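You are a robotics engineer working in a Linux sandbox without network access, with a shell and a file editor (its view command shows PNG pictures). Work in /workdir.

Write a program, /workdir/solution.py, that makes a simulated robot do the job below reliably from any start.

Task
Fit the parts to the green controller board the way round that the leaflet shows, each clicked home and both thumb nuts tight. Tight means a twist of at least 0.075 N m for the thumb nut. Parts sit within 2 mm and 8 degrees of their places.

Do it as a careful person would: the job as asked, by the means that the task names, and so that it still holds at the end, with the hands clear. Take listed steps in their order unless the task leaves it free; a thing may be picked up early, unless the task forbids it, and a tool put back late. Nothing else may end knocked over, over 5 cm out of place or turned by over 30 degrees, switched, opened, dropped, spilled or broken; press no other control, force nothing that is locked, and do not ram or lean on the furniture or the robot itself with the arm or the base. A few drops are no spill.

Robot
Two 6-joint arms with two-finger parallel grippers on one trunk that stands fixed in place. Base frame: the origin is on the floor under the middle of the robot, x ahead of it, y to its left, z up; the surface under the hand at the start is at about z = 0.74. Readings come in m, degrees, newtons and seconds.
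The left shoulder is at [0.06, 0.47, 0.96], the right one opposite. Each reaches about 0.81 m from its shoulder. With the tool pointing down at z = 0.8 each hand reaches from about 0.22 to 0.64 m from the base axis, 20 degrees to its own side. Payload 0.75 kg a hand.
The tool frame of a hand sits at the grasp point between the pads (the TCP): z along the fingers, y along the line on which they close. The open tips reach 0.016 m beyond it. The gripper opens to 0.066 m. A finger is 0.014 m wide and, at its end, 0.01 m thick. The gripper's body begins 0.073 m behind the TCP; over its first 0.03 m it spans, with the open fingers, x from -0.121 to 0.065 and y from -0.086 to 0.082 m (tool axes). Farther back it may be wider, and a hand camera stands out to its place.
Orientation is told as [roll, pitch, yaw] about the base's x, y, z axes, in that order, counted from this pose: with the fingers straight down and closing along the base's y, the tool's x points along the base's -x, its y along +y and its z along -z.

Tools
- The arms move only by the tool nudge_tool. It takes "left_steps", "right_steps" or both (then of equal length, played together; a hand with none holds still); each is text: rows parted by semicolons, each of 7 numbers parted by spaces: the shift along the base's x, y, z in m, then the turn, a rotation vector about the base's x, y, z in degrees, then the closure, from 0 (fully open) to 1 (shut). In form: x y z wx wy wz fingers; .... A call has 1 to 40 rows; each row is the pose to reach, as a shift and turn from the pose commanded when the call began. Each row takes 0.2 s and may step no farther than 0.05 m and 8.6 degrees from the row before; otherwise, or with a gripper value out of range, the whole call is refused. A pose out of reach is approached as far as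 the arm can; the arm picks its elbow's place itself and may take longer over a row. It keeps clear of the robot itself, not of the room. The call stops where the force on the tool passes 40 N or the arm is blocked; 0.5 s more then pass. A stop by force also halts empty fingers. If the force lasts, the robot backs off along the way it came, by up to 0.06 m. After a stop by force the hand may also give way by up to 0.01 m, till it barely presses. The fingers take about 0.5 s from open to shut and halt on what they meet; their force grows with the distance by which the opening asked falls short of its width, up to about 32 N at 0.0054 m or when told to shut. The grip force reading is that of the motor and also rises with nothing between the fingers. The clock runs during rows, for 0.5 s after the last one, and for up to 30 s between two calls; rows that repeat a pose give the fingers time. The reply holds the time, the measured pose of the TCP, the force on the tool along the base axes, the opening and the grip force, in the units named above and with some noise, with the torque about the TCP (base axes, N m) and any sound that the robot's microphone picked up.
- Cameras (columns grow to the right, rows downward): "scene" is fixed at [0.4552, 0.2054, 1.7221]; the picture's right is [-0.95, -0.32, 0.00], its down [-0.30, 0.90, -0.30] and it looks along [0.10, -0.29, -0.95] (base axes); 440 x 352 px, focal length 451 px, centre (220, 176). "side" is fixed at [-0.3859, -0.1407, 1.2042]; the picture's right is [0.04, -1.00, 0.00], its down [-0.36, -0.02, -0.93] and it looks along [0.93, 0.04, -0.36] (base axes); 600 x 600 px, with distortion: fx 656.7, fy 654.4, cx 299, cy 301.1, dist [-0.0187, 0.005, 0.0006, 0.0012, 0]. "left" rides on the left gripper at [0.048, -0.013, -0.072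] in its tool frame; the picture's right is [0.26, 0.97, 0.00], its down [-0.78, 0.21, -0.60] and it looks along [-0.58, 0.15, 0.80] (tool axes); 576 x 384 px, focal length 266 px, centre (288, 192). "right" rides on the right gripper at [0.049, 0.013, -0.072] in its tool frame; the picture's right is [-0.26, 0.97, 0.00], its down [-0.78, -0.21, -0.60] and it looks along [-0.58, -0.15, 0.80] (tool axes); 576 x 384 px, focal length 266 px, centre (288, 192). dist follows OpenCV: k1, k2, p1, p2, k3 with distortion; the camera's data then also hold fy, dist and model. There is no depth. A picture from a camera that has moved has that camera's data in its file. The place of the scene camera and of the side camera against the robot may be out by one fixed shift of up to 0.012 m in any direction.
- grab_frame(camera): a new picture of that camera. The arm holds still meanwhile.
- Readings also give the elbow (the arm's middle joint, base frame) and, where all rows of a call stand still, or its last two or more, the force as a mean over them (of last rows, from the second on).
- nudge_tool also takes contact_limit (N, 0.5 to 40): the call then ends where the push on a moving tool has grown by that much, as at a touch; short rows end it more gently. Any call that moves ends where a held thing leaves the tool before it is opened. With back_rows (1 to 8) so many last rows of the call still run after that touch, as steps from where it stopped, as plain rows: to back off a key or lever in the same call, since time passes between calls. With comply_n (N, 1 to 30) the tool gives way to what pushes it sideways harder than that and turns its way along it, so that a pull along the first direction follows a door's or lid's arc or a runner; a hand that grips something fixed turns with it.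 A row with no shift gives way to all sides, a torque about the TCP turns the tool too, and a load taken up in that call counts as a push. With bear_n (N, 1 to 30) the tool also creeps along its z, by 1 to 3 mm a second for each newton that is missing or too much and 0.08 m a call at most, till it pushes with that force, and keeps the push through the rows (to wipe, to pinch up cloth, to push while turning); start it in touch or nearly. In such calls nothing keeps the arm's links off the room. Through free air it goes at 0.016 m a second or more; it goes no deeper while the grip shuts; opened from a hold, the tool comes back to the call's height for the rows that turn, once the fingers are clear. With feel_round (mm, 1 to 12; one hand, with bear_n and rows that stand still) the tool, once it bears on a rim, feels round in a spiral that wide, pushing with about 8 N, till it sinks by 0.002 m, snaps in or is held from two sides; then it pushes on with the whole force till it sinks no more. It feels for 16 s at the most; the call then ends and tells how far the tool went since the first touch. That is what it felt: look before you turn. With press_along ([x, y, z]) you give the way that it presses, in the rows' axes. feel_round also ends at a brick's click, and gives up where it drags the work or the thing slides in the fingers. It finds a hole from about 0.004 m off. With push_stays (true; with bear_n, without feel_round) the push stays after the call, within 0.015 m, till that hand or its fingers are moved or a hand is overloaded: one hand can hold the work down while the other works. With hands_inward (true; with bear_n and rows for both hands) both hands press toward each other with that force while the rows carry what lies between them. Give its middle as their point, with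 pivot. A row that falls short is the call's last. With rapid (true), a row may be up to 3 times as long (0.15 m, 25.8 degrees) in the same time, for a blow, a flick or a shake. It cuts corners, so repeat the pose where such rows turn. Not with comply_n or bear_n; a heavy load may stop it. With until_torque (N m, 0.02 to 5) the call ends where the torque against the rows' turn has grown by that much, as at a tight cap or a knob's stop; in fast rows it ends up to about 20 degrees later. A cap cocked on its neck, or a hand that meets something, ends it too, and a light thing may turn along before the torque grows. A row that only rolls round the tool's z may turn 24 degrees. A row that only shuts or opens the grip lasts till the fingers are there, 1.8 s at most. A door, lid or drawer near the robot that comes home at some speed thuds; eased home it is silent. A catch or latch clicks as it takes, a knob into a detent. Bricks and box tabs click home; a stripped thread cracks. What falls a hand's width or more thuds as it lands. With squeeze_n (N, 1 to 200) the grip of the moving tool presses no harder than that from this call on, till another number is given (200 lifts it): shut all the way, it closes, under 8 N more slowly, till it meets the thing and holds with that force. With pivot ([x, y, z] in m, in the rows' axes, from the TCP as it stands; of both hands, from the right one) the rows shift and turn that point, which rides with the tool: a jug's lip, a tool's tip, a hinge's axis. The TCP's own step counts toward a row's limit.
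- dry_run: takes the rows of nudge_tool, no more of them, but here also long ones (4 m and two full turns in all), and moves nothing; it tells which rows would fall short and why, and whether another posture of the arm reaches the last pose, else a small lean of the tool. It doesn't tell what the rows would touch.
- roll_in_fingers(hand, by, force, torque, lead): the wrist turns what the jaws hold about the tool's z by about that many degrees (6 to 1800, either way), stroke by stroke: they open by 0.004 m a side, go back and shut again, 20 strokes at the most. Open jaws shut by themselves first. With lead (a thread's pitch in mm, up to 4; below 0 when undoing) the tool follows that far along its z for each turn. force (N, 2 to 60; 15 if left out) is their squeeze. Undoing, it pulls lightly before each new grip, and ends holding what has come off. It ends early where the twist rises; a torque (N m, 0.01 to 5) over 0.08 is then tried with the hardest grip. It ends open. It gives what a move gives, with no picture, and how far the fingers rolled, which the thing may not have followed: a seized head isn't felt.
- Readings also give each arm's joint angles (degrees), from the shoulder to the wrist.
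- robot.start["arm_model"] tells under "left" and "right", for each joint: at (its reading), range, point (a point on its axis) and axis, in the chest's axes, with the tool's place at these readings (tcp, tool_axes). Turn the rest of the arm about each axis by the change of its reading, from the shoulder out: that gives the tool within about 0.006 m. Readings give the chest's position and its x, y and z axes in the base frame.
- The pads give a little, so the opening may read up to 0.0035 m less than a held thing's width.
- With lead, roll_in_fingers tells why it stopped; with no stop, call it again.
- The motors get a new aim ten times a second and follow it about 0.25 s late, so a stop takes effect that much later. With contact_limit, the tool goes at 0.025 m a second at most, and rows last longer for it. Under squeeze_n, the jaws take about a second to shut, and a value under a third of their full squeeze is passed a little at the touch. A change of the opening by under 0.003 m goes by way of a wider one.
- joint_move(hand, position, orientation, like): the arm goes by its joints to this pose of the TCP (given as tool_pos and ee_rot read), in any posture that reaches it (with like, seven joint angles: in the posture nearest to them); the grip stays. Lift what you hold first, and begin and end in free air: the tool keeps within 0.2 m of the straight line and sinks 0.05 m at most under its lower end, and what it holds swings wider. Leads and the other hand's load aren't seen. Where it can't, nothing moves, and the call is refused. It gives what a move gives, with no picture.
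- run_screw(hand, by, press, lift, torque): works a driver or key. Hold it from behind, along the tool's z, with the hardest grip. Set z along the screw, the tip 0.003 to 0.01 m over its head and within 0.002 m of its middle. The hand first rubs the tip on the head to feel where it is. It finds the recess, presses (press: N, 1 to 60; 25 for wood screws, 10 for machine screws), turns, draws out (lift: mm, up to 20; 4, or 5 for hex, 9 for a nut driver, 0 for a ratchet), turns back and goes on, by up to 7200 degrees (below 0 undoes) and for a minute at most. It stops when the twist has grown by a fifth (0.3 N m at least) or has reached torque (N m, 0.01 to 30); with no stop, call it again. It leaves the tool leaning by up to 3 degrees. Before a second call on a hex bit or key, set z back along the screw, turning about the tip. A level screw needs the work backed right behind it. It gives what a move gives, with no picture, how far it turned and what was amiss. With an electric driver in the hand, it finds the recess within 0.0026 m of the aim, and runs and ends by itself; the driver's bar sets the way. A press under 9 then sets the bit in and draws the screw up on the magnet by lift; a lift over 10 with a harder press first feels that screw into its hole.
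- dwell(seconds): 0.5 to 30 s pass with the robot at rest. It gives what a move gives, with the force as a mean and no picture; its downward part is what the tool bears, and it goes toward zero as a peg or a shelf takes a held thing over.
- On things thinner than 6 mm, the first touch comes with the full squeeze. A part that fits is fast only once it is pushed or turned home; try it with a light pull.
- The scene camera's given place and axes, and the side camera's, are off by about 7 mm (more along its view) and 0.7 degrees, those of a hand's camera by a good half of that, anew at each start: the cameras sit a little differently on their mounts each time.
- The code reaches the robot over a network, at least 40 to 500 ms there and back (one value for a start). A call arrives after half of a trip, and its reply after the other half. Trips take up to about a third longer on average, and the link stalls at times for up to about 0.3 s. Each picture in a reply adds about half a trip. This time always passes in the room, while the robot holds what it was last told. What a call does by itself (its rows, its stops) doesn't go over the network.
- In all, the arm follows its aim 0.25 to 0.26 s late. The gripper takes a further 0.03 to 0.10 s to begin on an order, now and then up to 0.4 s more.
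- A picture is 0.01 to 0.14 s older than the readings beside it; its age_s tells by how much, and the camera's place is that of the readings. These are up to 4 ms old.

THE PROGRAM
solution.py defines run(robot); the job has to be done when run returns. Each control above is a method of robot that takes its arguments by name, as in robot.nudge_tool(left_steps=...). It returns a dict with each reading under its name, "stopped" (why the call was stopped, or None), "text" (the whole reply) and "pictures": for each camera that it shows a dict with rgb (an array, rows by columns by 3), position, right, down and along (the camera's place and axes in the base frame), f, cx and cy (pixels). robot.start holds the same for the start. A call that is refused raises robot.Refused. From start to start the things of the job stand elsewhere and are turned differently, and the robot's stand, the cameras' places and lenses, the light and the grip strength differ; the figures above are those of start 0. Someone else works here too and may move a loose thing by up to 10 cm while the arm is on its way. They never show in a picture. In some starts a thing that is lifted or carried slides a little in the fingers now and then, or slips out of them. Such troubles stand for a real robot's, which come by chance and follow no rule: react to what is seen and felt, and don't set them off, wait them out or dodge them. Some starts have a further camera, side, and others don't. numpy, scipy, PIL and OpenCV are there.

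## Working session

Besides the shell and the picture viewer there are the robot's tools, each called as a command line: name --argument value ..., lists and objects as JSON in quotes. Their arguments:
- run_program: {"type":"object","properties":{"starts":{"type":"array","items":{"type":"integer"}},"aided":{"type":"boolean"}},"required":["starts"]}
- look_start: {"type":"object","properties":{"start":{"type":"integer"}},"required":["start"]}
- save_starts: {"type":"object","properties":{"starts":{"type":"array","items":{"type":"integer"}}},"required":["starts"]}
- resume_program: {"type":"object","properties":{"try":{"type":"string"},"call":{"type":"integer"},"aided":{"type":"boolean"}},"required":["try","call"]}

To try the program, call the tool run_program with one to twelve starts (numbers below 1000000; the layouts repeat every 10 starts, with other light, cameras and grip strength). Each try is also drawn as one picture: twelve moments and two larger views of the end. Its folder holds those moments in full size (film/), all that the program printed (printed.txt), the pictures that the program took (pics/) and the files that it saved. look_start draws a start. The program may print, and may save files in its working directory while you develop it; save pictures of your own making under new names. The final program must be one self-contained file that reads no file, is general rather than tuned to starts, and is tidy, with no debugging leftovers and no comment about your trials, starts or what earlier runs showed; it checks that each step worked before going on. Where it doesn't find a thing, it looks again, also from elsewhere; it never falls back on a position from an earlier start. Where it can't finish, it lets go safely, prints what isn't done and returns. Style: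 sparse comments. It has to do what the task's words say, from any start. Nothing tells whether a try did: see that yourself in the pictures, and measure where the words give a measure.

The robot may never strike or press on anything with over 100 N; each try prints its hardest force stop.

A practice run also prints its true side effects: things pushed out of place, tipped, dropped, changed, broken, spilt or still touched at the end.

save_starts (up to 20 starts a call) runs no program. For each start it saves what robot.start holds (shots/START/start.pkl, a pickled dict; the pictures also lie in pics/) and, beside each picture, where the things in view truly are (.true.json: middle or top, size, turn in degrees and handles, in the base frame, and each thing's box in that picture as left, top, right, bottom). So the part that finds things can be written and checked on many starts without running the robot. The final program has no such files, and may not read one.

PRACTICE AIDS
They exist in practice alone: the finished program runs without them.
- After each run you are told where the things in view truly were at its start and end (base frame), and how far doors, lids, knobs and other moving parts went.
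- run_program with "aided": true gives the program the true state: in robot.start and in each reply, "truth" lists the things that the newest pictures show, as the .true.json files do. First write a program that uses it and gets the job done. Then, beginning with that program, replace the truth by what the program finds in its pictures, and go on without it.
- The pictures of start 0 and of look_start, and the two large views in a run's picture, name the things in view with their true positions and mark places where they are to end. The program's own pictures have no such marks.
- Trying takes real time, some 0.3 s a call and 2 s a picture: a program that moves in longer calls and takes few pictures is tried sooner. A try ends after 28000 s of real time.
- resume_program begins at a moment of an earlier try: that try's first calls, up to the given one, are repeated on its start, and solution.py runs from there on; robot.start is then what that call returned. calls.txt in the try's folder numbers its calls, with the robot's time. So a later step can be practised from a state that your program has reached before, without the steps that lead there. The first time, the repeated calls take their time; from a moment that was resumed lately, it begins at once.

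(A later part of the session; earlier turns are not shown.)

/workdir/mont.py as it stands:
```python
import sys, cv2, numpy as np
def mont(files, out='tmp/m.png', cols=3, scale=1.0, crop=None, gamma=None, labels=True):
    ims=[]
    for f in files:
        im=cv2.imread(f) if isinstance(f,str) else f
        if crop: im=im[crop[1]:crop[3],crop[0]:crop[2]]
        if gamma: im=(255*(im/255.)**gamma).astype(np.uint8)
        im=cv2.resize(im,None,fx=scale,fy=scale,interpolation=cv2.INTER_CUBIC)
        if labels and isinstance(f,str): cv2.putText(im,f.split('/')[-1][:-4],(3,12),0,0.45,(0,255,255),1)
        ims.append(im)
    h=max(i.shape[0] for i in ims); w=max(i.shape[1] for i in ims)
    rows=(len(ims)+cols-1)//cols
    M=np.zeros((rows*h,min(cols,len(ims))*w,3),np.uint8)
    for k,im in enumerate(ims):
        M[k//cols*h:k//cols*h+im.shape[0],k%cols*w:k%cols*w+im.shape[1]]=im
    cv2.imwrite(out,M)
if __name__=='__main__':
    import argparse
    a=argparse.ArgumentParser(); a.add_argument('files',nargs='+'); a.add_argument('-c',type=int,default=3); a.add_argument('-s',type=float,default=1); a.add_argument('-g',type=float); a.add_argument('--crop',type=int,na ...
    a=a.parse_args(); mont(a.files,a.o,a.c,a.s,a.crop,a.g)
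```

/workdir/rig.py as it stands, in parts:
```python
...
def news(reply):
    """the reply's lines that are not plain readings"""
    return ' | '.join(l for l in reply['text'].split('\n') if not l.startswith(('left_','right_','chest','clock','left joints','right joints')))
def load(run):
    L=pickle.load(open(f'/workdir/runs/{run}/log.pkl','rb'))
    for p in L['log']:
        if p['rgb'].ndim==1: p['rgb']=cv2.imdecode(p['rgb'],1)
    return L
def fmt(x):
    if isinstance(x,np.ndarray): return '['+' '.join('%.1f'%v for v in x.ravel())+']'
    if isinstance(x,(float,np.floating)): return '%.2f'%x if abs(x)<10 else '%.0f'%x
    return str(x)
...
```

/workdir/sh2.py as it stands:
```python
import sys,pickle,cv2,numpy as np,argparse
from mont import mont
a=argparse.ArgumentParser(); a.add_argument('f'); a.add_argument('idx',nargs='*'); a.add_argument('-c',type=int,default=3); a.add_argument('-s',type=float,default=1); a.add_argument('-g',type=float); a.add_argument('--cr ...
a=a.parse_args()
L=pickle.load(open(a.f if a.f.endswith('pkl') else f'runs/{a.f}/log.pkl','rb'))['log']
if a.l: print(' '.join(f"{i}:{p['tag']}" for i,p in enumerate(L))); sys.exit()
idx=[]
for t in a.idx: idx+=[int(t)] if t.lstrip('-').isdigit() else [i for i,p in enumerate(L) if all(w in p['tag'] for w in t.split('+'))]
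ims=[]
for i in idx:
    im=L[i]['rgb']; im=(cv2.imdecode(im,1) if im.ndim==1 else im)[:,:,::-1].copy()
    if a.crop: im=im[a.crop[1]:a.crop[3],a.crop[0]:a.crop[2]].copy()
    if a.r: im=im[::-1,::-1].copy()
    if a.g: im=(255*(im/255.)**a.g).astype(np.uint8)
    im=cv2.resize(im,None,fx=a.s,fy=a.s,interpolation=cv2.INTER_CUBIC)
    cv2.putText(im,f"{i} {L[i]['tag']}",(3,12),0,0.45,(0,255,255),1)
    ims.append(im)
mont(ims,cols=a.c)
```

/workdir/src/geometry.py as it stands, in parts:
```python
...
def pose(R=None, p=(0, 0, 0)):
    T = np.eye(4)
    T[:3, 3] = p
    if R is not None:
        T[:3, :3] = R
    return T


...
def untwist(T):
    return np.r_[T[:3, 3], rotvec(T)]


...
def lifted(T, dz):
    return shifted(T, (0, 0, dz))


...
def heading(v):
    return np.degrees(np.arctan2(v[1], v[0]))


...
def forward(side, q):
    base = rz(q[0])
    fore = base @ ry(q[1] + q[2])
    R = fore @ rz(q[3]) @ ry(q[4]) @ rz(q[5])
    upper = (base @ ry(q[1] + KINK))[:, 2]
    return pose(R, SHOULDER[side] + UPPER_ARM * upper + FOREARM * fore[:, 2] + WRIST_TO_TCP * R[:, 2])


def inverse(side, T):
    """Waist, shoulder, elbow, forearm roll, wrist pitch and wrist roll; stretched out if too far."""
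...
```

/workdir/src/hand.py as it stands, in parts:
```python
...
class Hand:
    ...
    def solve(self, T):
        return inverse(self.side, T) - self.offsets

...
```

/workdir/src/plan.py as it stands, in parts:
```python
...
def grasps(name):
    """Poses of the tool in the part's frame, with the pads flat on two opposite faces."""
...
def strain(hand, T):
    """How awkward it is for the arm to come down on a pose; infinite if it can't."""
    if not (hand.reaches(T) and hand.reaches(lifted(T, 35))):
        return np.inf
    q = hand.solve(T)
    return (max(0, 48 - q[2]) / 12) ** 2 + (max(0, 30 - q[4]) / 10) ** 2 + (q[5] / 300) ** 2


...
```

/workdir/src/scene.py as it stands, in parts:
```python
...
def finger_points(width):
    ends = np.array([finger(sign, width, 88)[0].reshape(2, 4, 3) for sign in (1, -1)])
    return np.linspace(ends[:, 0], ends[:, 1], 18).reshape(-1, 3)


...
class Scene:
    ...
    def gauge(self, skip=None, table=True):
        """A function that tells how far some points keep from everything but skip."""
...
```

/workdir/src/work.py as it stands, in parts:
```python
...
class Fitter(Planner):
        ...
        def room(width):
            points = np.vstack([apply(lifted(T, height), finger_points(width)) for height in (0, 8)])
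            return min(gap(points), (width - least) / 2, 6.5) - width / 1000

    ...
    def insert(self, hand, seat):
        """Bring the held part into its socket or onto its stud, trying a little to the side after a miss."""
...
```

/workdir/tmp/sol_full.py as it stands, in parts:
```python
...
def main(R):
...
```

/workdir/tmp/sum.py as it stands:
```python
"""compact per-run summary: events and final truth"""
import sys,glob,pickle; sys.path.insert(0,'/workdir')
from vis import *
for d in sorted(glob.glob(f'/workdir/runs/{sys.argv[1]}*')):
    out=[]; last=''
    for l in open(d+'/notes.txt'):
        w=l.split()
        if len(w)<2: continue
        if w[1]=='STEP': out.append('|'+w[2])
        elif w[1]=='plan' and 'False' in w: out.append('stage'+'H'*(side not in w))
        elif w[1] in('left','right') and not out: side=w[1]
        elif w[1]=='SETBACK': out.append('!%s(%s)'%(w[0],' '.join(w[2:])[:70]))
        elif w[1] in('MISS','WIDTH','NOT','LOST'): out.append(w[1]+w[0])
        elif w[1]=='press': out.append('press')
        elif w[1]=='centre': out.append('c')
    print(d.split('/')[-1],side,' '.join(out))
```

```bash
cd /workdir; python tmp/sum.py 025; awk '$1>=176 && $1<=300' runs/025_start35/notes.txt | cut -c1-110 | head -90
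```

```text
025_start32 right |0 |1 |2 stage |3 |4 |5 stageH |6 press |7 |8 !400(the nut is out of reach) !403(the nut is out of reach) !406(the nut is out of reach) !409(the nut is out of reach) !412(the nut is out of reach) !415(the nut is out of reach) !418(the nut is out of reach) !421(the nut is out of reach) |9 !424(the nut is out of reach) !427(the nut is out of reach) !430(the nut is out of reach) !433(the nut is out of reach) !436(the nut is out of reach) !439(the nut is out of reach) !442(the nut is out of reach) !445(the nut is out of reach) |10 |11 |12 |13
025_start33 right |0 |1 |2 stageH |3 |4 stage !213(the arm stopped short: out of reach) stage !219(the arm stopped short: out of reach) stage !225(the arm stopped short: out of reach) stage !231(the arm stopped short: out of reach) stage !237(the arm stopped short: out of reach) stage !243(the arm stopped short: out of reach) stage !249(the arm stopped short: out of reach) stage !255(the arm stopped short: out of reach) |5 stage !277(the processor is not where it was) !282(the processor is not where it was) stage press |6 |7 |8 !431(the nut is out of reach) !434(the nut is out of reach) !437(the nut is out of reach) !440(the nut is out of reach) !443(the nut is out of reach) !446(the nut is out of reach) !449(the nut is out of reach) !452(the nut is out of reach) |9 !455(the nut is out of reach) !458(the nut is out of reach) !461(the nut is out of reach) !464(the nut is out of reach) !467(the nut is out of reach) !470(the nut is out of reach) !473(the nut is out of reach) !476(the nut is out of reach) |10 |11 |12 |13 !576(the knob is not where it was) !584(the knob is not where it was) !592(the knob is not where it was) !600(the knob is not where it was) !608(the knob is not where it was) !616(the knob is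 not where it was) !624(the knob is not where it was) !632(the knob is not where it was)
025_start35 left |0 |1 |2 !120(the driver is not where it was) |3 MISS191 MISS209 MISS221 MISS233 MISS245 MISS263 !264(the relay did not go in) WIDTH264
025_start36 right |0 !52(the driver is out of reach) !55(the driver is out of reach) !58(the driver is out of reach) !61(the driver is out of reach) !64(the driver is out of reach) !67(the driver is out of reach) !70(the driver is out of reach) !73(the driver is out of reach) |1 |2 stageH |3 |4 |5 stage |6 |7 stageH |8 !419(the nut is out of reach) !422(the nut is out of reach) !425(the nut is out of reach) !428(the nut is out of reach) !431(the nut is out of reach) !434(the nut is out of reach) !437(the nut is out of reach) !440(the nut is out of reach) |9 !443(the nut is out of reach) !446(the nut is out of reach) !449(the nut is out of reach) !452(the nut is out of reach) !455(the nut is out of reach) !458(the nut is out of reach) !461(the nut is out of reach) !464(the nut is out of reach) |10 stage !472(the wide terminal is not where it was) !475(the wide terminal is not where it was) !482(the wide terminal is not where it was) !497(the wide terminal is not where it was) !522(the wide terminal is not where it was) !564(the wide terminal is not where it was) !595(the wide terminal is not where it was) !598(the wide terminal is not where it was) |11 stage |12 |13
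025_start37 left |0 !57(the driver is not where it was) |1 |2 |3 |4 MISS230 MISS245 MISS257 MISS268 MISS283 MISS300 !301(the relay did not go in) WIDTH301
025_start38 right |0 |1 |2 stage |3 |4 |5 stage !265(the fingers did not get round the processor) stage |6 stageH |7 |8 !438(the nut is out of reach) !441(the nut is out of reach) !444(the nut is out of reach) !447(the nut is out of reach) !450(the nut is out of reach) !453(the nut is out of reach) !456(the nut is out of reach) !459(the nut is out of reach) |9 !462(the nut is out of reach) !465(the nut is out of reach) !468(the nut is out of reach) !471(the nut is out of reach) !474(the nut is out of reach) !477(the nut is out of reach) !480(the nut is out of reach) !483(the nut is out of reach) |10 |11 |12 |13
176   down [0.0 -0.5 2.0]
177   sight 744 0.76 [-0.2 -1.2 -0.5]
178   width -1.20 [-1.4 0.8 1.0 -0.3 -0.5 0.0]
179   hand 604 0.70 [0.3 0.0 -0.2]
182   hand 601 0.76 [-0.1 0.0 -0.2]
182   board None [0.0 -0.0 0.0 0.0 0.0 -0.0]
186   over [0.3 -0.7 -0.6]
187     in [-0.9 -0.0 5.1] 7.80
188     0 [-0.9 0.4 4.9] 10 False
189     5 [-1.0 0.8 4.6] 13 False
190     5 [-1.0 1.1 4.4] 16 False
191     5 [-0.7 1.4 4.4] 18 False
191 MISS
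194   hand 607 0.77 [-0.1 0.0 -0.2]
194   board None [0.0 -0.0 0.0 0.0 0.0 -0.0]
203   over [-0.5 0.3 -0.1]
204     in [0.7 0.8 5.8] 6.20
205     0 [1.0 1.9 5.8] 8.80 False
206     5 [1.4 1.6 4.7] 9.90 False
207     5 [1.3 1.6 4.4] 14 False
208     5 [1.1 1.5 4.2] 16 False
209     5 [0.9 1.2 4.3] 19 False
209 MISS
212   hand 605 0.75 [-0.1 0.0 -0.2]
212   board None [0.0 -0.0 0.0 0.0 0.0 -0.0]
216   over [-0.1 -0.3 0.5]
217     in [0.6 1.0 6.8] 6.20
218     0 [0.9 1.3 6.7] 8.50 False
219     5 [1.4 1.7 6.7] 10 False
220     5 [1.7 1.7 5.5] 16 False
221     5 [1.5 1.7 5.1] 19 False
221 MISS
224   hand 605 0.75 [-0.1 0.0 -0.2]
224   board None [0.0 -0.0 0.0 0.0 0.0 -0.0]
228   over [0.1 0.3 0.5]
229     in [0.4 0.5 5.4] 5.80
230     0 [0.7 1.4 5.2] 7.80 False
231     5 [0.8 1.9 5.0] 13 False
232     5 [0.8 2.1 5.0] 14 False
233     5 [0.7 2.1 4.8] 19 False
233 MISS
236   hand 612 0.77 [-0.1 0.0 -0.1]
236   board None [0.0 -0.0 0.0 0.0 0.0 -0.0]
240   over [0.4 -0.4 1.1]
241     in [0.2 1.8 5.8] 5.30
242     0 [0.1 2.2 5.1] 10 False
243     5 [0.1 2.4 4.9] 11 False
244     5 [0.1 2.7 4.6] 16 False
245     5 [0.1 2.7 4.3] 17 False
245 MISS
248   hand 610 0.76 [-0.1 0.0 -0.2]
248   board None [0.0 -0.0 0.0 0.0 0.0 -0.0]
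257   over [0.4 0.3 0.2]
258     in [0.8 0.6 5.4] 5.10
259     0 [0.9 1.8 5.2] 7.70 False
260     5 [0.8 2.2 4.8] 11 False
261     5 [0.3 2.5 4.2] 16 False
262     5 [0.2 2.6 4.1] 15 False
263     5 [0.2 2.4 4.0] 17 False
263 MISS
264 SETBACK the relay did not go in
264 WIDTH 27 [566.4 161.2 821.0] 
```

```bash
cd /workdir; awk '$1>=160 && $1<=178' runs/025_start35/notes.txt | cut -c1-110; echo; awk '$1>=205 && $1<=248' runs/025_start37/notes.txt | cut -c1-110; python sh2.py 025_start35 -l | tr ' ' '_' | tail -c 500; python sh2.py 025_start35 -9 -8 -7 -6 -2 -1 -c 2 -r
```

```text
160 HOME driver
160 STEP 3 relay
164 inspect relay 261 0.65 [-0.1 0.4 1.7]
164 plan relay left True 1.78 30 [444.9 -60.3 755.5]
167   sight 722 0.79 [0.0 -1.4 -0.5]
176   down [0.0 -0.5 2.0]
177   sight 744 0.76 [-0.2 -1.2 -0.5]
178   width -1.20 [-1.4 0.8 1.0 -0.3 -0.5 0.0]

216   down [0.6 -1.0 0.4]
217   sight 756 0.76 [0.1 -0.8 -0.3]
218   width -1.30 [0.2 0.1 0.9 -0.1 -0.1 0.1]
219   hand 610 0.75 [0.3 0.0 -0.1]
222   hand 595 0.75 [-0.1 0.0 -0.4]
222   board 37 [0.1 0.5 -0.7 0.3 0.4 -0.0]
226   over [0.7 -0.8 0.3]
227     in [-0.9 0.1 6.1] 8.30
228     0 [-0.9 0.2 6.0] 12 False
229     5 [-1.1 -0.4 5.3] 16 False
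230     5 [-1.3 -0.7 4.9] 20 False
230 MISS
233   hand 594 0.74 [-0.1 0.0 -0.4]
233   board 37 [0.3 0.2 -0.9 0.2 0.3 -0.0]
242   over [0.7 -0.7 -0.6]
243     in [-0.8 -0.0 6.6] 7.30
244     0 [-1.1 0.1 6.1] 13 False
245     5 [-1.3 -0.1 5.6] 18 False
245 MISS
248   hand 597 0.75 [-0.1 0.0 -0.4]
248   board 39 [0.5 0.3 -1.0 0.3 0.4 -0.0]
ct_driver_28:hover_driver_29:down_driver_30:shut_driver_31:over_driver_32:push_driver_33:left_driver_34:left_driver_35:left_driver_36:inspect_driver_37:inspect_driver_38:inspect_driver_39:inspect_driver_40:inspect_driver_41:inspect_driver_42:inspect_driver_43:hover_driver_44:down_driver_45:shut_driver_46:over_driver_47:push_driver_48:left_driver_49:inspect_relay_50:hover_relay_51:down_relay_52:shut_relay_53:over_relay_54:over_relay_55:over_relay_56:over_relay_57:over_relay_58:over_relay_59:lost
```

View /workdir/tmp/m.png

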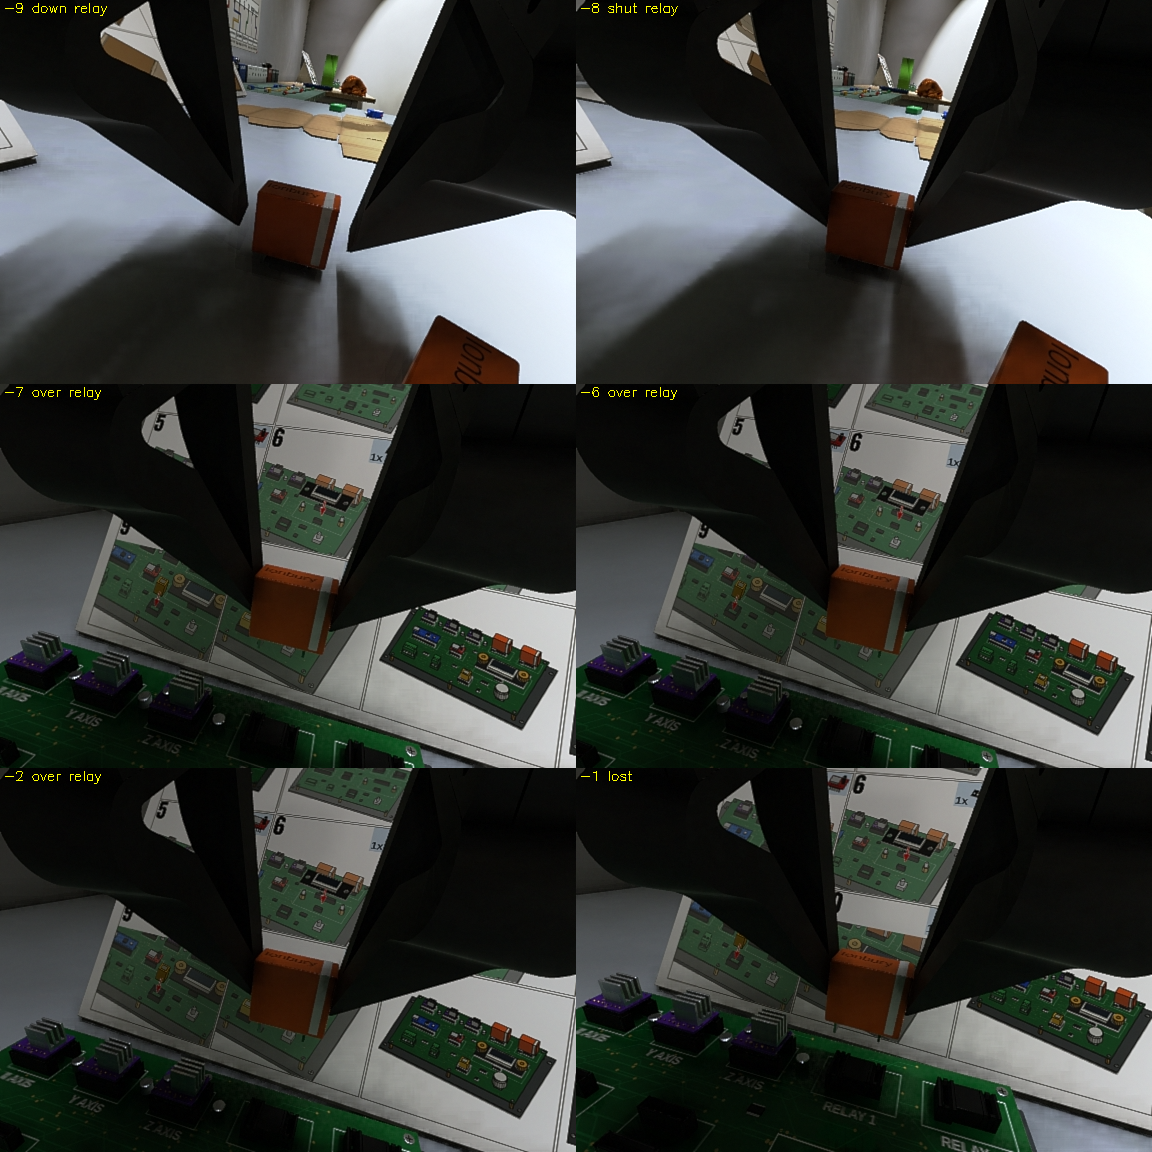

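```bash
cd /workdir; python sh2.py 025_start35 -9 -8 -7 -6 -2 -1 -c 3 -r --crop 220 90 350 230 -s 3 -g 0.6; cp tmp/m.png tmp/m2.png; python sh2.py 025_start37 -9 -8 -7 -6 -2 -1 -c 3 -r --crop 220 90 350 230 -s 3 -g 0.6; python - <<'E'
import cv2,numpy as np
a=cv2.imread('/workdir/tmp/m2.png');b=cv2.imread('/workdir/tmp/m.png')
cv2.imwrite('/workdir/tmp/m.png',cv2.resize(np.vstack([a,b]),None,fx=.8,fy=.8,interpolation=cv2.INTER_AREA))
E
```

```text
(no output)
```

View /workdir/tmp/m.png

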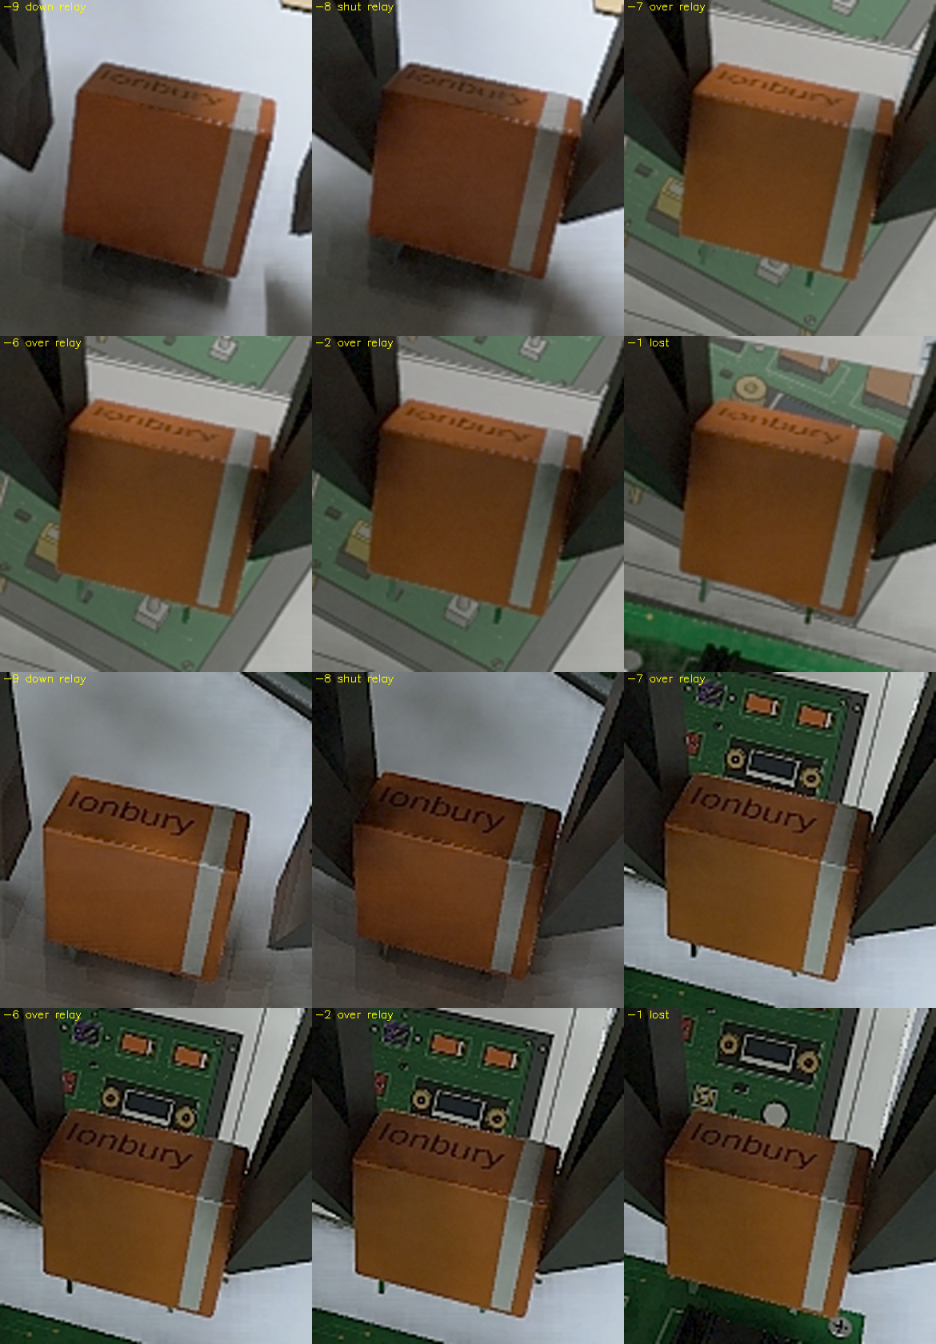

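```bash
cd /workdir; for d in runs/025*; do echo == $d; awk '/STEP 3/,/STEP 5/' $d/notes.txt | grep -E "plan|width|  in |True$|MISS|board|   [05] " | awk '{ $1=""; printf "%s |", $0} END{print ""}' | cut -c1-1500; done; python - <<'E'
import sys; sys.path.insert(0,'/workdir')
from vis import *
for run in ('025_start35','025_start37'):
    L=load(run)
    for p in L['log'][-9:]:
        print(p['n'],p['tag'],[(t['name'][:8],np.round(np.array(t['centre'])*1000,1).tolist(),t.get('yaw'),t.get('tilt')) for t in p['truth'] if 'relay' in t['name'] or 'driver' in t['name']])
    print(L['log'][-1]['truth'][0])
    print(L['extra'])
E
```

```text
== runs/025_start32
 plan relay right True 0.36 0.00 [286.3 -253.2 755.5] | width -1.10 [0.6 0.1 0.5 -0.0 0.1 0.1] | board 35 [0.3 -0.3 -0.4 0.0 -0.0 0.0] | in [0.0 0.7 5.1] 5.30 | 0 [-0.0 0.5 3.5] 7.60 False | 5 [-0.1 0.6 2.2] 11 False | 5 [0.0 0.7 1.0] 12 False | 5 [-0.0 0.2 -1.4] 14 True | plan relay right True 0.27 0.00 [317.2 -153.9 755.5] | width -1.40 [-0.4 -0.0 0.7 -0.1 0.1 -0.0] | board 28 [-0.2 0.2 -0.2 0.2 0.2 -0.0] | in [0.4 -0.1 5.3] 6.70 | 0 [0.4 0.4 3.5] 9.80 False | 5 [0.2 0.2 2.3] 12 False | 5 [0.4 -0.1 0.0] 9.80 True |
== runs/025_start33
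 plan relay right True 0.54 3.00 [306.9 -82.4 755.5] | width -1.20 [0.1 -0.3 0.3 0.1 0.1 -0.4] | board 52 [-0.1 0.3 -0.3 0.1 0.2 -0.0] | in [-0.3 -0.7 5.4] 5.00 | 0 [-0.3 -0.2 3.2] 8.80 False | 5 [-0.2 -0.3 2.0] 12 False | 5 [-0.2 -0.1 -0.6] 13 True | plan relay right False 12 36 [187.5 -318.1 755.5] | plan relay right False 12 36 [187.5 -317.9 755.5] | plan relay right False 12 36 [187.6 -318.0 755.5] | plan relay right False 12 36 [187.4 -318.2 755.5] | plan relay right False 12 36 [187.6 -318.5 755.5] | plan relay right False 12 36 [187.3 -318.3 755.5] | plan relay right False 12 36 [187.5 -318.2 755.5] | plan relay right False 12 36 [187.6 -318.4 755.5] |
== runs/025_start35
 plan relay left True 1.78 30 [444.9 -60.3 755.5] | width -1.20 [-1.4 0.8 1.0 -0.3 -0.5 0.0] | board None [0.0 -0.0 0.0 0.0 0.0 -0.0] | in [-0.9 -0.0 5.1] 7.80 | 0 [-0.9 0.4 4.9] 10 False | 5 [-1.0 0.8 4.6] 13 False | 5 [-1.0 1.1 4.4] 16 False | 5 [-0.7 1.4 4.4] 18 False | MISS | board None [0.0 -0.0 0.0 0.0 0.0 -0.0] | in [0.7 0.8 5.8] 6.20 | 0 [1.0 1.9 5.8] 8.80 False | 5 [1.4 1.6 4.7] 9.90 False | 5 [1.3 1.6 4.4] 14 False | 5 [1.1 1.5 4.2] 16 False | 5 [0.9 1.2 4.3] 19 False | MISS | board None [0.0 -0.0 0.0 0.0 0.0 -0.0] | in [0.6 1.0 6.8] 6.20 | 0 [0.9 1.3 6.7] 8.50 False | 5 [1.4 1.7 6.7] 10 False | 5 [1.7 1.7 5.5] 16 False | 5 [1.5 1.7 5.1] 19 False | MISS | board None [0.0 -0.0 0.0 0.0 0.0 -0.0] | in [0.4 0.5 5.4] 5.80 | 0 [0.7 1.4 5.2] 7.80 False | 5 [0.8 1.9 5.0] 13 False | 5 [0.8 2.1 5.0] 14 False | 5 [0.7 2.1 4.8] 19 False | MISS | board None [0.0 -0.0 0.0 0.0 0.0 -0.0] | in [0.2 1.8 5.8] 5.30 | 0 [0.1 2.2 5.1] 10 False | 5 [0.1 2.4 4.9] 11 False | 5 [0.1 2.7 4.6] 16 False | 5 [0.1 2.7 4.3] 17 False | MISS | board None [0.0 -0.0 0.0 0.0 0.0 -0.0] | in [0.8 0.6 5.4] 5.10 | 0 [0.9 1.8 5.2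] 7.70 False | 5 [0.8 2.2 4.8] 11 False | 5 [0.3 2.5 4.2] 16 False | 5 [0.2 2.6 4.1] 15 False | 5 [0.2 2.4 4.0] 17 False | MISS |
== runs/025_start36
 plan relay right True 0.43 6.00 [284.8 -151.8 755.5] | width -1.30 [-1.4 -0.2 0.2 0.2 -0.4 0.1] | board 44 [-0.4 -0.1 -0.1 0.1 0.3 0.1] | in [0.2 -0.1 5.7] 6.60 | 0 [-0.0 0.0 4.9] 9.00 False | 5 [0.1 0.9 3.1] 11 False | 5 [0.4 0.9 0.0] 9.50 True | plan relay right True 0.67 6.00 [316.7 -345.9 755.5] | width -1.30 [0.1 -0.5 0.5 0.1 0.0 -0.0] | board 51 [-0.6 -0.0 0.1 0.2 0.4 0.1] | in [0.5 -0.3 5.0] 5.40 | 0 [0.1 0.1 3.8] 11 False | 5 [0.1 0.3 2.6] 11 False | 5 [0.3 0.4 0.2] 11 True |
== runs/025_start37
 plan relay left True 0.46 12 [383.8 223.3 755.5] | width -1.30 [-0.0 0.3 0.3 -0.0 -0.1 -0.1] | board 46 [0.1 0.5 -0.3 0.2 0.4 0.1] | in [0.2 0.3 5.0] 5.40 | 0 [-0.9 0.6 3.8] 14 False | 5 [-1.0 0.2 3.4] 14 False | 5 [-1.4 -0.1 -0.4] 14 True | plan relay left True 1.04 18 [371.0 157.8 755.5] | width -1.30 [0.2 0.1 0.9 -0.1 -0.1 0.1] | board 37 [0.1 0.5 -0.7 0.3 0.4 -0.0] | in [-0.9 0.1 6.1] 8.30 | 0 [-0.9 0.2 6.0] 12 False | 5 [-1.1 -0.4 5.3] 16 False | 5 [-1.3 -0.7 4.9] 20 False | MISS | board 37 [0.3 0.2 -0.9 0.2 0.3 -0.0] | in [-0.8 -0.0 6.6] 7.30 | 0 [-1.1 0.1 6.1] 13 False | 5 [-1.3 -0.1 5.6] 18 False | MISS | board 39 [0.5 0.3 -1.0 0.3 0.4 -0.0] | in [0.8 0.5 7.7] 7.80 | 0 [1.3 1.4 7.4] 10 False | 5 [1.2 2.0 7.3] 15 False | 5 [0.9 2.1 7.3] 17 False | 5 [0.7 2.2 7.4] 19 False | MISS | board 37 [0.4 0.4 -1.2 0.3 0.3 -0.0] | in [-0.2 0.2 6.0] 5.20 | 0 [-0.2 0.4 5.7] 11 False | 5 [-0.6 0.7 5.5] 15 False | 5 [-0.9 1.0 5.4] 18 False | MISS | board 36 [0.4 0.4 -1.0 0.3 0.4 -0.0] | in [0.0 -0.2 6.4] 7.80 | 0 [0.1 -0.2 5.8] 13 False | 5 [-0.3 -0.4 5.5] 17 False | MISS | board 36 [0.5 0.6 -1.0 0.2 0.3 -0.0] | in [0.3 1.0 7.3] 6.60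 | 0 [0.7 2.1 7.2] 9.60 False | 5 [0.8 2.6 6.9] 16 False | 5 [1.1 2.6 7.2] 16 False | 5 [0.9 2.5 7.3] 18 False | MISS |
== runs/025_start38
 plan relay right True 0.31 0.00 [446.7 -82.4 755.5] | width -1.20 [-0.4 0.2 0.5 -0.1 -0.1 0.0] | board 47 [-0.5 -0.4 0.4 0.2 -0.1 -0.0] | in [-0.2 -0.1 5.2] 6.80 | 0 [0.0 0.5 3.6] 12 False | 5 [0.2 -0.2 2.1] 8.80 False | 5 [-0.0 -0.4 -0.5] 9.20 True | plan relay right True 0.62 6.00 [400.7 -358.4 755.5] | width -1.20 [0.6 -0.4 0.4 0.2 0.1 0.0] | board 44 [-0.4 -0.5 0.2 0.0 -0.1 0.0] | in [0.1 -0.1 4.9] 6.90 | 0 [0.1 0.3 3.2] 12 False | 5 [0.2 0.0 2.3] 11 False | 5 [0.2 -0.5 -0.3] 11 True |
177 down relay [('driver m', [570.0, 286.0, 775.0], -90.0, 2), ('driver m', [570.0, 246.0, 775.0], -90.0, 0), ('driver m', [570.0, 207.0, 775.0], -90.0, 1), ('plug-in ', [444.0, -60.0, 755.0], 179.0, 0), ('plug-in ', [412.0, -3.0, 755.0], 60.0, 0)]
179 shut relay [('driver m', [570.0, 286.0, 775.0], -90.0, 2), ('driver m', [570.0, 246.0, 775.0], -90.0, 0), ('driver m', [570.0, 207.0, 775.0], -90.0, 1), ('plug-in ', [446.0, -61.0, 755.0], 179.0, 0), ('plug-in ', [412.0, -3.0, 755.0], 60.0, 0)]
182 over relay [('driver m', [570.0, 286.0, 775.0], -90.0, 2), ('driver m', [570.0, 246.0, 775.0], -90.0, 0), ('driver m', [570.0, 207.0, 775.0], -90.0, 1), ('plug-in ', [573.0, 162.0, 829.0], -90.0, 1), ('plug-in ', [412.0, -3.0, 755.0], 60.0, 0)]
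194 over relay [('driver m', [570.0, 286.0, 775.0], -90.0, 2), ('driver m', [570.0, 246.0, 775.0], -90.0, 0), ('driver m', [570.0, 207.0, 775.0], -90.0, 1), ('plug-in ', [573.0, 163.0, 832.0], -90.0, 1), ('plug-in ', [412.0, -3.0, 755.0], 60.0, 0)]
212 over relay [('driver m', [570.0, 286.0, 775.0], -90.0, 2), ('driver m', [570.0, 246.0, 775.0], -90.0, 0), ('driver m', [570.0, 207.0, 775.0], -90.0, 1), ('plug-in ', [573.0, 161.0, 830.0], -90.0, 0), ('plug-in ', [412.0, -3.0, 755.0], 60.0, 0)]
224 over relay [('driver m', [570.0, 286.0, 775.0], -90.0, 2), ('driver m', [570.0, 246.0, 775.0], -90.0, 0), ('driver m', [570.0, 207.0, 775.0], -90.0, 1), ('plug-in ', [571.0, 162.0, 831.0], -90.0, 1), ('plug-in ', [412.0, -3.0, 755.0], 60.0, 0)]
236 over relay [('driver m', [570.0, 286.0, 775.0], -90.0, 2), ('driver m', [570.0, 246.0, 775.0], -90.0, 0), ('driver m', [570.0, 207.0, 775.0], -90.0, 1), ('plug-in ', [569.0, 164.0, 827.0], -90.0, 1), ('plug-in ', [412.0, -3.0, 755.0], 60.0, 0)]
248 over relay [('driver m', [570.0, 286.0, 775.0], -90.0, 2), ('driver m', [570.0, 246.0, 775.0], -90.0, 0), ('driver m', [570.0, 207.0, 775.0], -90.0, 1), ('plug-in ', [573.0, 162.0, 832.0], -90.0, 1), ('plug-in ', [412.0, -3.0, 755.0], 60.0, 0)]
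265 lost [('driver m', [570.0, 286.0, 775.0], -90.0, 2), ('driver m', [570.0, 246.0, 775.0], -90.0, 0), ('driver m', [570.0, 207.0, 775.0], -90.0, 1), ('plug-in ', [568.0, 162.0, 806.0], -90.0, 2), ('plug-in ', [412.0, -3.0, 755.0], 60.0, 0)]
{'name': 'driver module', 'centre': [0.57, 0.286, 0.775], 'size': [0.021, 0.016, 0.022], 'yaw': -90.0, 'tilt': 2, 'foot_top_z': [0.764, 0.786]}
{'board': array([[ -0.  ,   1.  ,   0.  , 524.07],
       [ -1.  ,  -0.  ,   0.  , 202.85],
       [  0.  ,   0.  ,   1.  , 762.55],
       [  0.  ,   0.  ,   0.  ,   1.  ]]), 'main': 'left'}
217 down relay [('driver m', [570.0, 206.0, 775.0], -90.0, 0), ('driver m', [570.0, 247.0, 775.0], -90.0, 0), ('driver m', [570.0, 286.0, 775.0], -90.0, 0), ('plug-in ', [367.0, 165.0, 755.0], -47.0, 0), ('plug-in ', [570.0, 161.0, 780.0], -90.0, 0)]
219 shut relay [('driver m', [570.0, 206.0, 775.0], -90.0, 0), ('driver m', [570.0, 247.0, 775.0], -90.0, 0), ('driver m', [570.0, 286.0, 775.0], -90.0, 0), ('plug-in ', [367.0, 166.0, 755.0], -48.0, 0), ('plug-in ', [570.0, 161.0, 780.0], -90.0, 0)]
222 over relay [('driver m', [570.0, 206.0, 775.0], -90.0, 0), ('driver m', [570.0, 247.0, 775.0], -90.0, 0), ('driver m', [570.0, 286.0, 775.0], -90.0, 0), ('plug-in ', [571.0, 115.0, 825.0], -90.0, 0), ('plug-in ', [570.0, 161.0, 780.0], -90.0, 0)]
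233 over relay [('driver m', [570.0, 206.0, 775.0], -90.0, 0), ('driver m', [570.0, 247.0, 775.0], -90.0, 0), ('driver m', [570.0, 286.0, 775.0], -90.0, 0), ('plug-in ', [570.0, 115.0, 826.0], -90.0, 0), ('plug-in ', [570.0, 161.0, 780.0], -90.0, 0)]
248 over relay [('driver m', [570.0, 206.0, 775.0], -90.0, 0), ('driver m', [570.0, 247.0, 775.0], -90.0, 0), ('driver m', [570.0, 286.0, 775.0], -90.0, 0), ('plug-in ', [569.0, 116.0, 827.0], -90.0, 0), ('plug-in ', [570.0, 161.0, 780.0], -90.0, 0)]
260 over relay [('driver m', [570.0, 206.0, 775.0], -90.0, 0), ('driver m', [570.0, 247.0, 775.0], -90.0, 0), ('driver m', [570.0, 286.0, 775.0], -90.0, 0), ('plug-in ', [571.0, 115.0, 826.0], -90.0, 1), ('plug-in ', [570.0, 161.0, 780.0], -90.0, 0)]
271 over relay [('driver m', [570.0, 206.0, 775.0], -90.0, 0), ('driver m', [570.0, 247.0, 775.0], -90.0, 0), ('driver m', [570.0, 286.0, 775.0], -90.0, 0), ('plug-in ', [570.0, 116.0, 827.0], -90.0, 0), ('plug-in ', [570.0, 161.0, 780.0], -90.0, 0)]
286 over relay [('driver m', [570.0, 206.0, 775.0], -90.0, 0), ('driver m', [570.0, 247.0, 775.0], -90.0, 0), ('driver m', [570.0, 286.0, 775.0], -90.0, 0), ('plug-in ', [571.0, 114.0, 826.0], -90.0, 1), ('plug-in ', [570.0, 161.0, 780.0], -90.0, 0)]
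302 lost [('driver m', [570.0, 206.0, 775.0], -90.0, 0), ('driver m', [570.0, 247.0, 775.0], -90.0, 0), ('driver m', [570.0, 286.0, 775.0], -90.0, 0), ('plug-in ', [569.0, 112.0, 807.0], -91.0, 0), ('plug-in ', [570.0, 161.0, 780.0], -90.0, 0)]
{'name': 'driver module', 'centre': [0.57, 0.206, 0.775], 'size': [0.021, 0.016, 0.022], 'yaw': -90.0, 'tilt': 0, 'foot_top_z': [0.764, 0.786]}
{'board': array([[ -0.02,   1.  ,   0.  , 527.41],
       [ -1.  ,  -0.02,   0.  , 191.69],
       [  0.  ,   0.  ,   1.  , 762.62],
       [  0.  ,   0.  ,   0.  ,   1.  ]]), 'main': 'left'}
```

```bash
cd /workdir; cat > tmp/g1.py <<'E'
import sys; sys.path.insert(0,'/workdir')
from vis import *
run=sys.argv[1]; L=pickle.load(open(f'/workdir/runs/{run}/log.pkl','rb')); side=L['extra']['main']; B=L['extra']['board']
for rng in sys.argv[2:]:
    a,b=map(int,rng.split('-'))
    for c in L['calls']:
        if a<=c['n']<=b:
            r=c['reply']; R=Rotation.from_euler('xyz',r[side+'_ee_rot'],degrees=True).as_matrix()@DOWN
            q=inverse(side,pose(R,np.array(r[side+'_tool_pos'])*1000)); T=inv(B)@forward(side,q+c['offsets'][side])
            F=np.array(r.get(side+'_mean force',r[side+'_force']))@B[:3,:3]
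            print(c['n'],c['tag'][:10],fmt(T[:3,3]),'F',fmt(F),'M',np.array(r[side+'_ft_torque'])@B[:3,:3],'q',fmt(q),'w %.1f'%(r[side+'_gripper_width']*1000),news(r)[:60])
    print()
E
python tmp/g1.py 025_start37 186-200 225-231 241-245; python tmp/g1.py 025_start35 185-191 228-233
```

```text
186 over relay [42.5 48.6 42.5] F [2.6 3.8 3.7] M [-0.3   0.11  0.08] q [-34.3 55.9 49.6 11.2 67.1 -34.2] w 26.7 
187 push relay [42.5 48.9 38.9] F [1.9 3.7 5.4] M [-0.29  0.12  0.08] q [-34.3 56.3 49.6 11.2 66.7 -34.3] w 26.7 
188 push relay [41.4 49.2 37.7] F [8.0 11.5 13.9] M [-0.46  0.1   0.  ] q [-34.3 56.3 49.8 11.4 66.5 -34.3] w 26.8 
189 push relay [41.4 48.8 37.3] F [2.1 4.6 13.7] M [-0.32  0.    0.01] q [-34.3 56.1 50.2 11.5 66.1 -34.3] w 26.8 
190 push relay [40.9 48.5 33.5] F [6.3 11.8 14.4] M [-0.23  0.13  0.06] q [-34.3 56.1 51.0 11.4 65.2 -34.4] w 26.8 heard: snap
192 push relay [41.2 47.7 33.5] F [18.1 25.6 -6.7] M [-0.15  0.11  0.01] q [-34.3 55.7 51.8 11.4 64.5 -34.4] w 26.8 
193 push relay [39.0 46.8 32.8] F [10.9 16.1 -5.3] M [ 0.16 -0.13 -0.04] q [-34.2 55.5 52.4 11.4 64.4 -34.7] w 34.9 
194 push relay [39.0 48.4 61.0] F [-0.6 -2.3 -8.1] M [ 0.26 -0.11 -0.03] q [-34.1 53.9 49.9 11.2 68.7 -33.6] w 34.9 
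196 inspect re [39.4 48.8 80.4] F [-0.9 -2.0 -6.8] M [ 0.3  -0.08  0.01] q [-34.1 52.8 48.2 11.1 71.5 -33.0] w 34.9 
197 inspect re [37.8 -135.3 83.5] F [10.2 11.5 -3.2] M [-0.13  0.26 -0.06] q [-43.4 28.4 91.9 3.4 62.2 2.9] w 34.9 
198 inspect re [37.6 -137.8 49.1] F [2.0 2.6 4.7] M [-0.3   0.17  0.  ] q [-43.5 31.6 93.8 3.2 57.1 3.1] w 34.9 
200 hover rela [38.0 -137.7 48.4] F [1.4 2.3 4.5] M [-0.28  0.15  0.06] q [-43.6 31.7 93.9 3.2 57.0 3.0] w 41.0 

225 over relay [87.7 47.1 47.4] F [3.2 3.8 4.2] M [-0.3   0.17  0.09] q [-39.2 59.0 43.6 16.0 66.4 -40.6] w 26.7 
226 over relay [87.6 47.2 41.0] F [2.1 4.8 4.5] M [-0.28  0.1   0.16] q [-39.2 59.4 44.0 16.2 65.5 -40.9] w 26.7 
227 push relay [87.5 48.1 38.8] F [0.6 1.8 8.3] M [-0.36  0.16  0.07] q [-39.2 59.8 43.7 16.3 65.4 -40.9] w 26.7 
228 push relay [87.4 48.2 38.7] F [-1.8 -5.6 11.6] M [-0.49  0.21  0.13] q [-39.2 59.7 43.8 16.4 65.2 -41.0] w 26.7 
229 push relay [87.2 47.6 38.1] F [-3.8 -4.9 16.4] M [ 0.11 -0.04 -0.11] q [-39.3 59.3 45.0 16.9 64.4 -41.3] w 26.7 
230 push relay [87.0 47.3 37.7] F [3.3 2.5 19.8] M [-0.39  0.37  0.08] q [-39.3 59.3 45.0 16.8 64.4 -41.4] w 26.7 
231 push relay [88.4 46.5 59.1] F [-0.7 -1.9 -7.1] M [ 0.28 -0.08 -0.06] q [-39.3 58.3 42.7 16.0 68.1 -40.3] w 26.7 

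241 over relay [88.0 47.0 45.7] F [3.7 5.7 3.0] M [-0.29  0.13  0.06] q [-39.3 59.2 43.6 16.3 66.3 -40.5] w 26.7 
242 over relay [87.8 46.9 41.6] F [2.9 3.9 3.5] M [-0.29  0.13  0.07] q [-39.3 59.3 44.2 16.4 65.4 -40.7] w 26.7 
243 push relay [87.7 47.6 39.2] F [1.9 1.4 7.3] M [-0.29  0.26  0.1 ] q [-39.3 59.3 44.6 16.5 64.7 -40.9] w 26.7 
244 push relay [87.4 47.7 38.7] F [5.9 5.0 13.0] M [-0.53  0.25  0.14] q [-39.2 59.3 44.7 16.6 64.6 -40.9] w 26.7 
245 push relay [87.2 47.6 38.2] F [7.0 7.0 18.2] M [-0.57  0.31  0.13] q [-39.3 59.2 45.0 16.9 64.3 -41.1] w 26.7 

185 over relay [41.5 46.6 46.3] F [2.1 0.9 3.9] M [-0.19  0.18  0.18] q [-37.0 44.5 75.8 29.2 38.0 -57.8] w 26.8 
186 over relay [41.3 47.2 41.8] F [2.5 2.0 3.7] M [-0.21  0.17  0.13] q [-36.9 44.9 76.1 30.0 37.2 -58.6] w 26.8 
187 push relay [41.1 47.4 37.8] F [2.0 -0.7 7.8] M [-0.23  0.34  0.16] q [-36.9 45.3 76.1 30.3 36.8 -58.8] w 26.8 
188 push relay [41.1 47.8 37.6] F [-3.9 -5.4 10.4] M [-0.33  0.32  0.22] q [-36.9 45.4 76.1 30.4 36.6 -58.9] w 26.8 
189 push relay [41.0 48.2 37.3] F [-8.7 -12.0 12.9] M [-0.04  0.15  0.04] q [-36.9 45.4 76.1 30.6 36.6 -59.2] w 26.8 
190 push relay [41.0 48.5 37.1] F [1.9 -0.7 16.0] M [-0.32  0.26  0.18] q [-36.9 45.4 76.2 30.9 36.3 -59.4] w 26.8 
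191 push relay [41.3 48.8 37.1] F [-5.2 -5.8 18.0] M [ 0.06 -0.17 -0.06] q [-36.9 45.5 76.1 30.8 36.3 -59.6] w 26.8 

228 over relay [42.3 48.6 41.5] F [1.3 -0.5 4.9] M [-0.2   0.19  0.14] q [-36.9 45.2 75.6 29.9 37.2 -58.1] w 26.8 
229 push relay [42.4 49.2 38.9] F [1.2 0.8 5.8] M [-0.23  0.16  0.17] q [-36.9 45.5 75.6 30.1 36.7 -58.3] w 26.8 
230 push relay [42.7 50.0 38.7] F [0.0 -0.6 7.8] M [-0.22  0.2   0.17] q [-36.9 45.5 75.8 30.7 36.2 -58.8] w 26.8 
231 push relay [42.8 50.5 38.5] F [-3.3 -5.5 12.6] M [0.03 0.07 0.06] q [-36.8 45.5 75.8 30.8 36.1 -59.2] w 26.8 
232 push relay [42.8 50.7 38.5] F [-2.3 -1.7 14.0] M [ 0.15 -0.28 -0.17] q [-36.8 45.6 75.8 30.7 36.0 -59.0] w 26.8 
233 push relay [42.7 50.7 38.3] F [0.9 1.0 18.8] M [-0.03  0.22  0.08] q [-36.8 45.6 75.7 30.5 36.0 -58.7] w 26.8 
```

```bash
cd /workdir; cat > tmp/g2.py <<'E'
import sys; sys.path.insert(0,'/workdir')
from vis import *
from work import *
S,n=pickle.load(open('/workdir/runs/025_start36/cp_0.pkl','rb'))
print(S.board[:3,3],heading(S.board[:3,0]),S.main.offsets, untwist(inv(S.board)@S.leaflet[0]),S.leaflet[1:])
seat=S.board@pose(None,(-84,47,2.5)); gap=S.gauge(); h=S.main
for g in grasps('driver'):
    T=seat@g.hold
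    st=strain(h,T)
    if st<np.inf or (h.solve(T)[2]>22):
        print(fmt(g.hold[:3,2]),fmt(h.solve(T)),fmt(st),[fmt(min(S.room(gap,lifted(T,z),p) for z in (0,15,35))) for p in (finger_points(g.width+8),BODY)])
E
python tmp/g2.py; python - <<'E'
import sys; sys.path.insert(0,'/workdir')
from vis import *
L=pickle.load(open('/workdir/runs/025_start33/log.pkl','rb'))
for c in L['calls']:
    if 208<=c['n']<=214: print(c['n'],c['name'],c['tag'],c['reply']['right_tool_pos'],c['reply']['right_ee_rot'],c['reply']['right_joint angles'],news(c['reply']))
E
```

```text
[ 584.63 -158.94  762.51] -135.38923529716436 [-0.   -0.02  0.09 -0.91 -0.11  0.38] [  0.   84.  -22.5 -27.    0.   -0. ] ((np.float64(-132.0), 0, 0), (np.float64(324.0), 100, 300))
[-0.7 0.0 -0.7] [24.1 59.0 58.7 45.2 22.0 123.4] 0.81 ['14', '-16']
[-0.7 0.0 -0.7] [24.6 60.6 52.1 28.3 29.9 140.2] 0.22 ['14', '-6.63']
[-0.6 0.0 -0.8] [25.2 63.6 43.1 18.6 40.2 150.0] 0.42 ['14', '-2.74']
[-0.5 0.0 -0.9] [25.7 69.8 28.2 12.5 53.9 156.2] inf ['14', '0.89']
[-0.6 0.0 -0.8] [25.3 64.6 40.3 17.9 41.9 -29.0] 0.42 ['14', '-3.65']
[-0.7 0.0 -0.7] [24.7 61.0 50.4 27.2 31.1 -38.4] 0.02 ['14', '-7.66']
[-0.7 0.0 -0.7] [24.2 59.1 57.4 43.2 22.8 -54.3] 0.55 ['14', '-12']
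[-0.8 0.0 -0.6] [23.7 58.4 62.7 69.8 18.2 -80.9] 1.48 ['14', '-16']
208 nudge_tool inspect relay [0.4829, -0.2475, 0.8442] [-2.7, -4.2, 43.5] [28.4, 29.7, 0.0, 89.9, -1.8, 55.7, -14.1] 
209 nudge_tool inspect relay [0.2157, -0.3027, 0.8803] [-9.8, 10.1, 19.6] [50.0, -3.2, 0.0, 132.3, -3.7, 64.7, 31.5] 
211 nudge_tool hover relay [0.2147, -0.3036, 0.8807] [-10.1, 10.0, 19.4] [50.2, -3.5, 0.0, 132.5, -4.0, 64.8, 32.0] 
212 nudge_tool hover relay [0.197, -0.3236, 0.8454] [-3.0, 29.1, -14.5] [29.5, 4.4, 0.0, 137.2, 19.6, 63.7, 30.4] right hand out of reach, approached as far as the arm can: row 8 (row 8: the arm would meet the robot's body; short by 0.005 m and 8.0 degrees)
213 joint_move hover relay [0.1968, -0.3237, 0.8453] [-3.0, 29.2, -14.5] [29.5, 4.4, 0.0, 137.3, 19.6, 63.7, 30.5] 
214 nudge_tool hover relay [0.1967, -0.3252, 0.8742] [-3.5, 29.0, -14.9] [29.5, -0.7, 0.0, 135.7, 18.3, 70.0, 33.3] 
```

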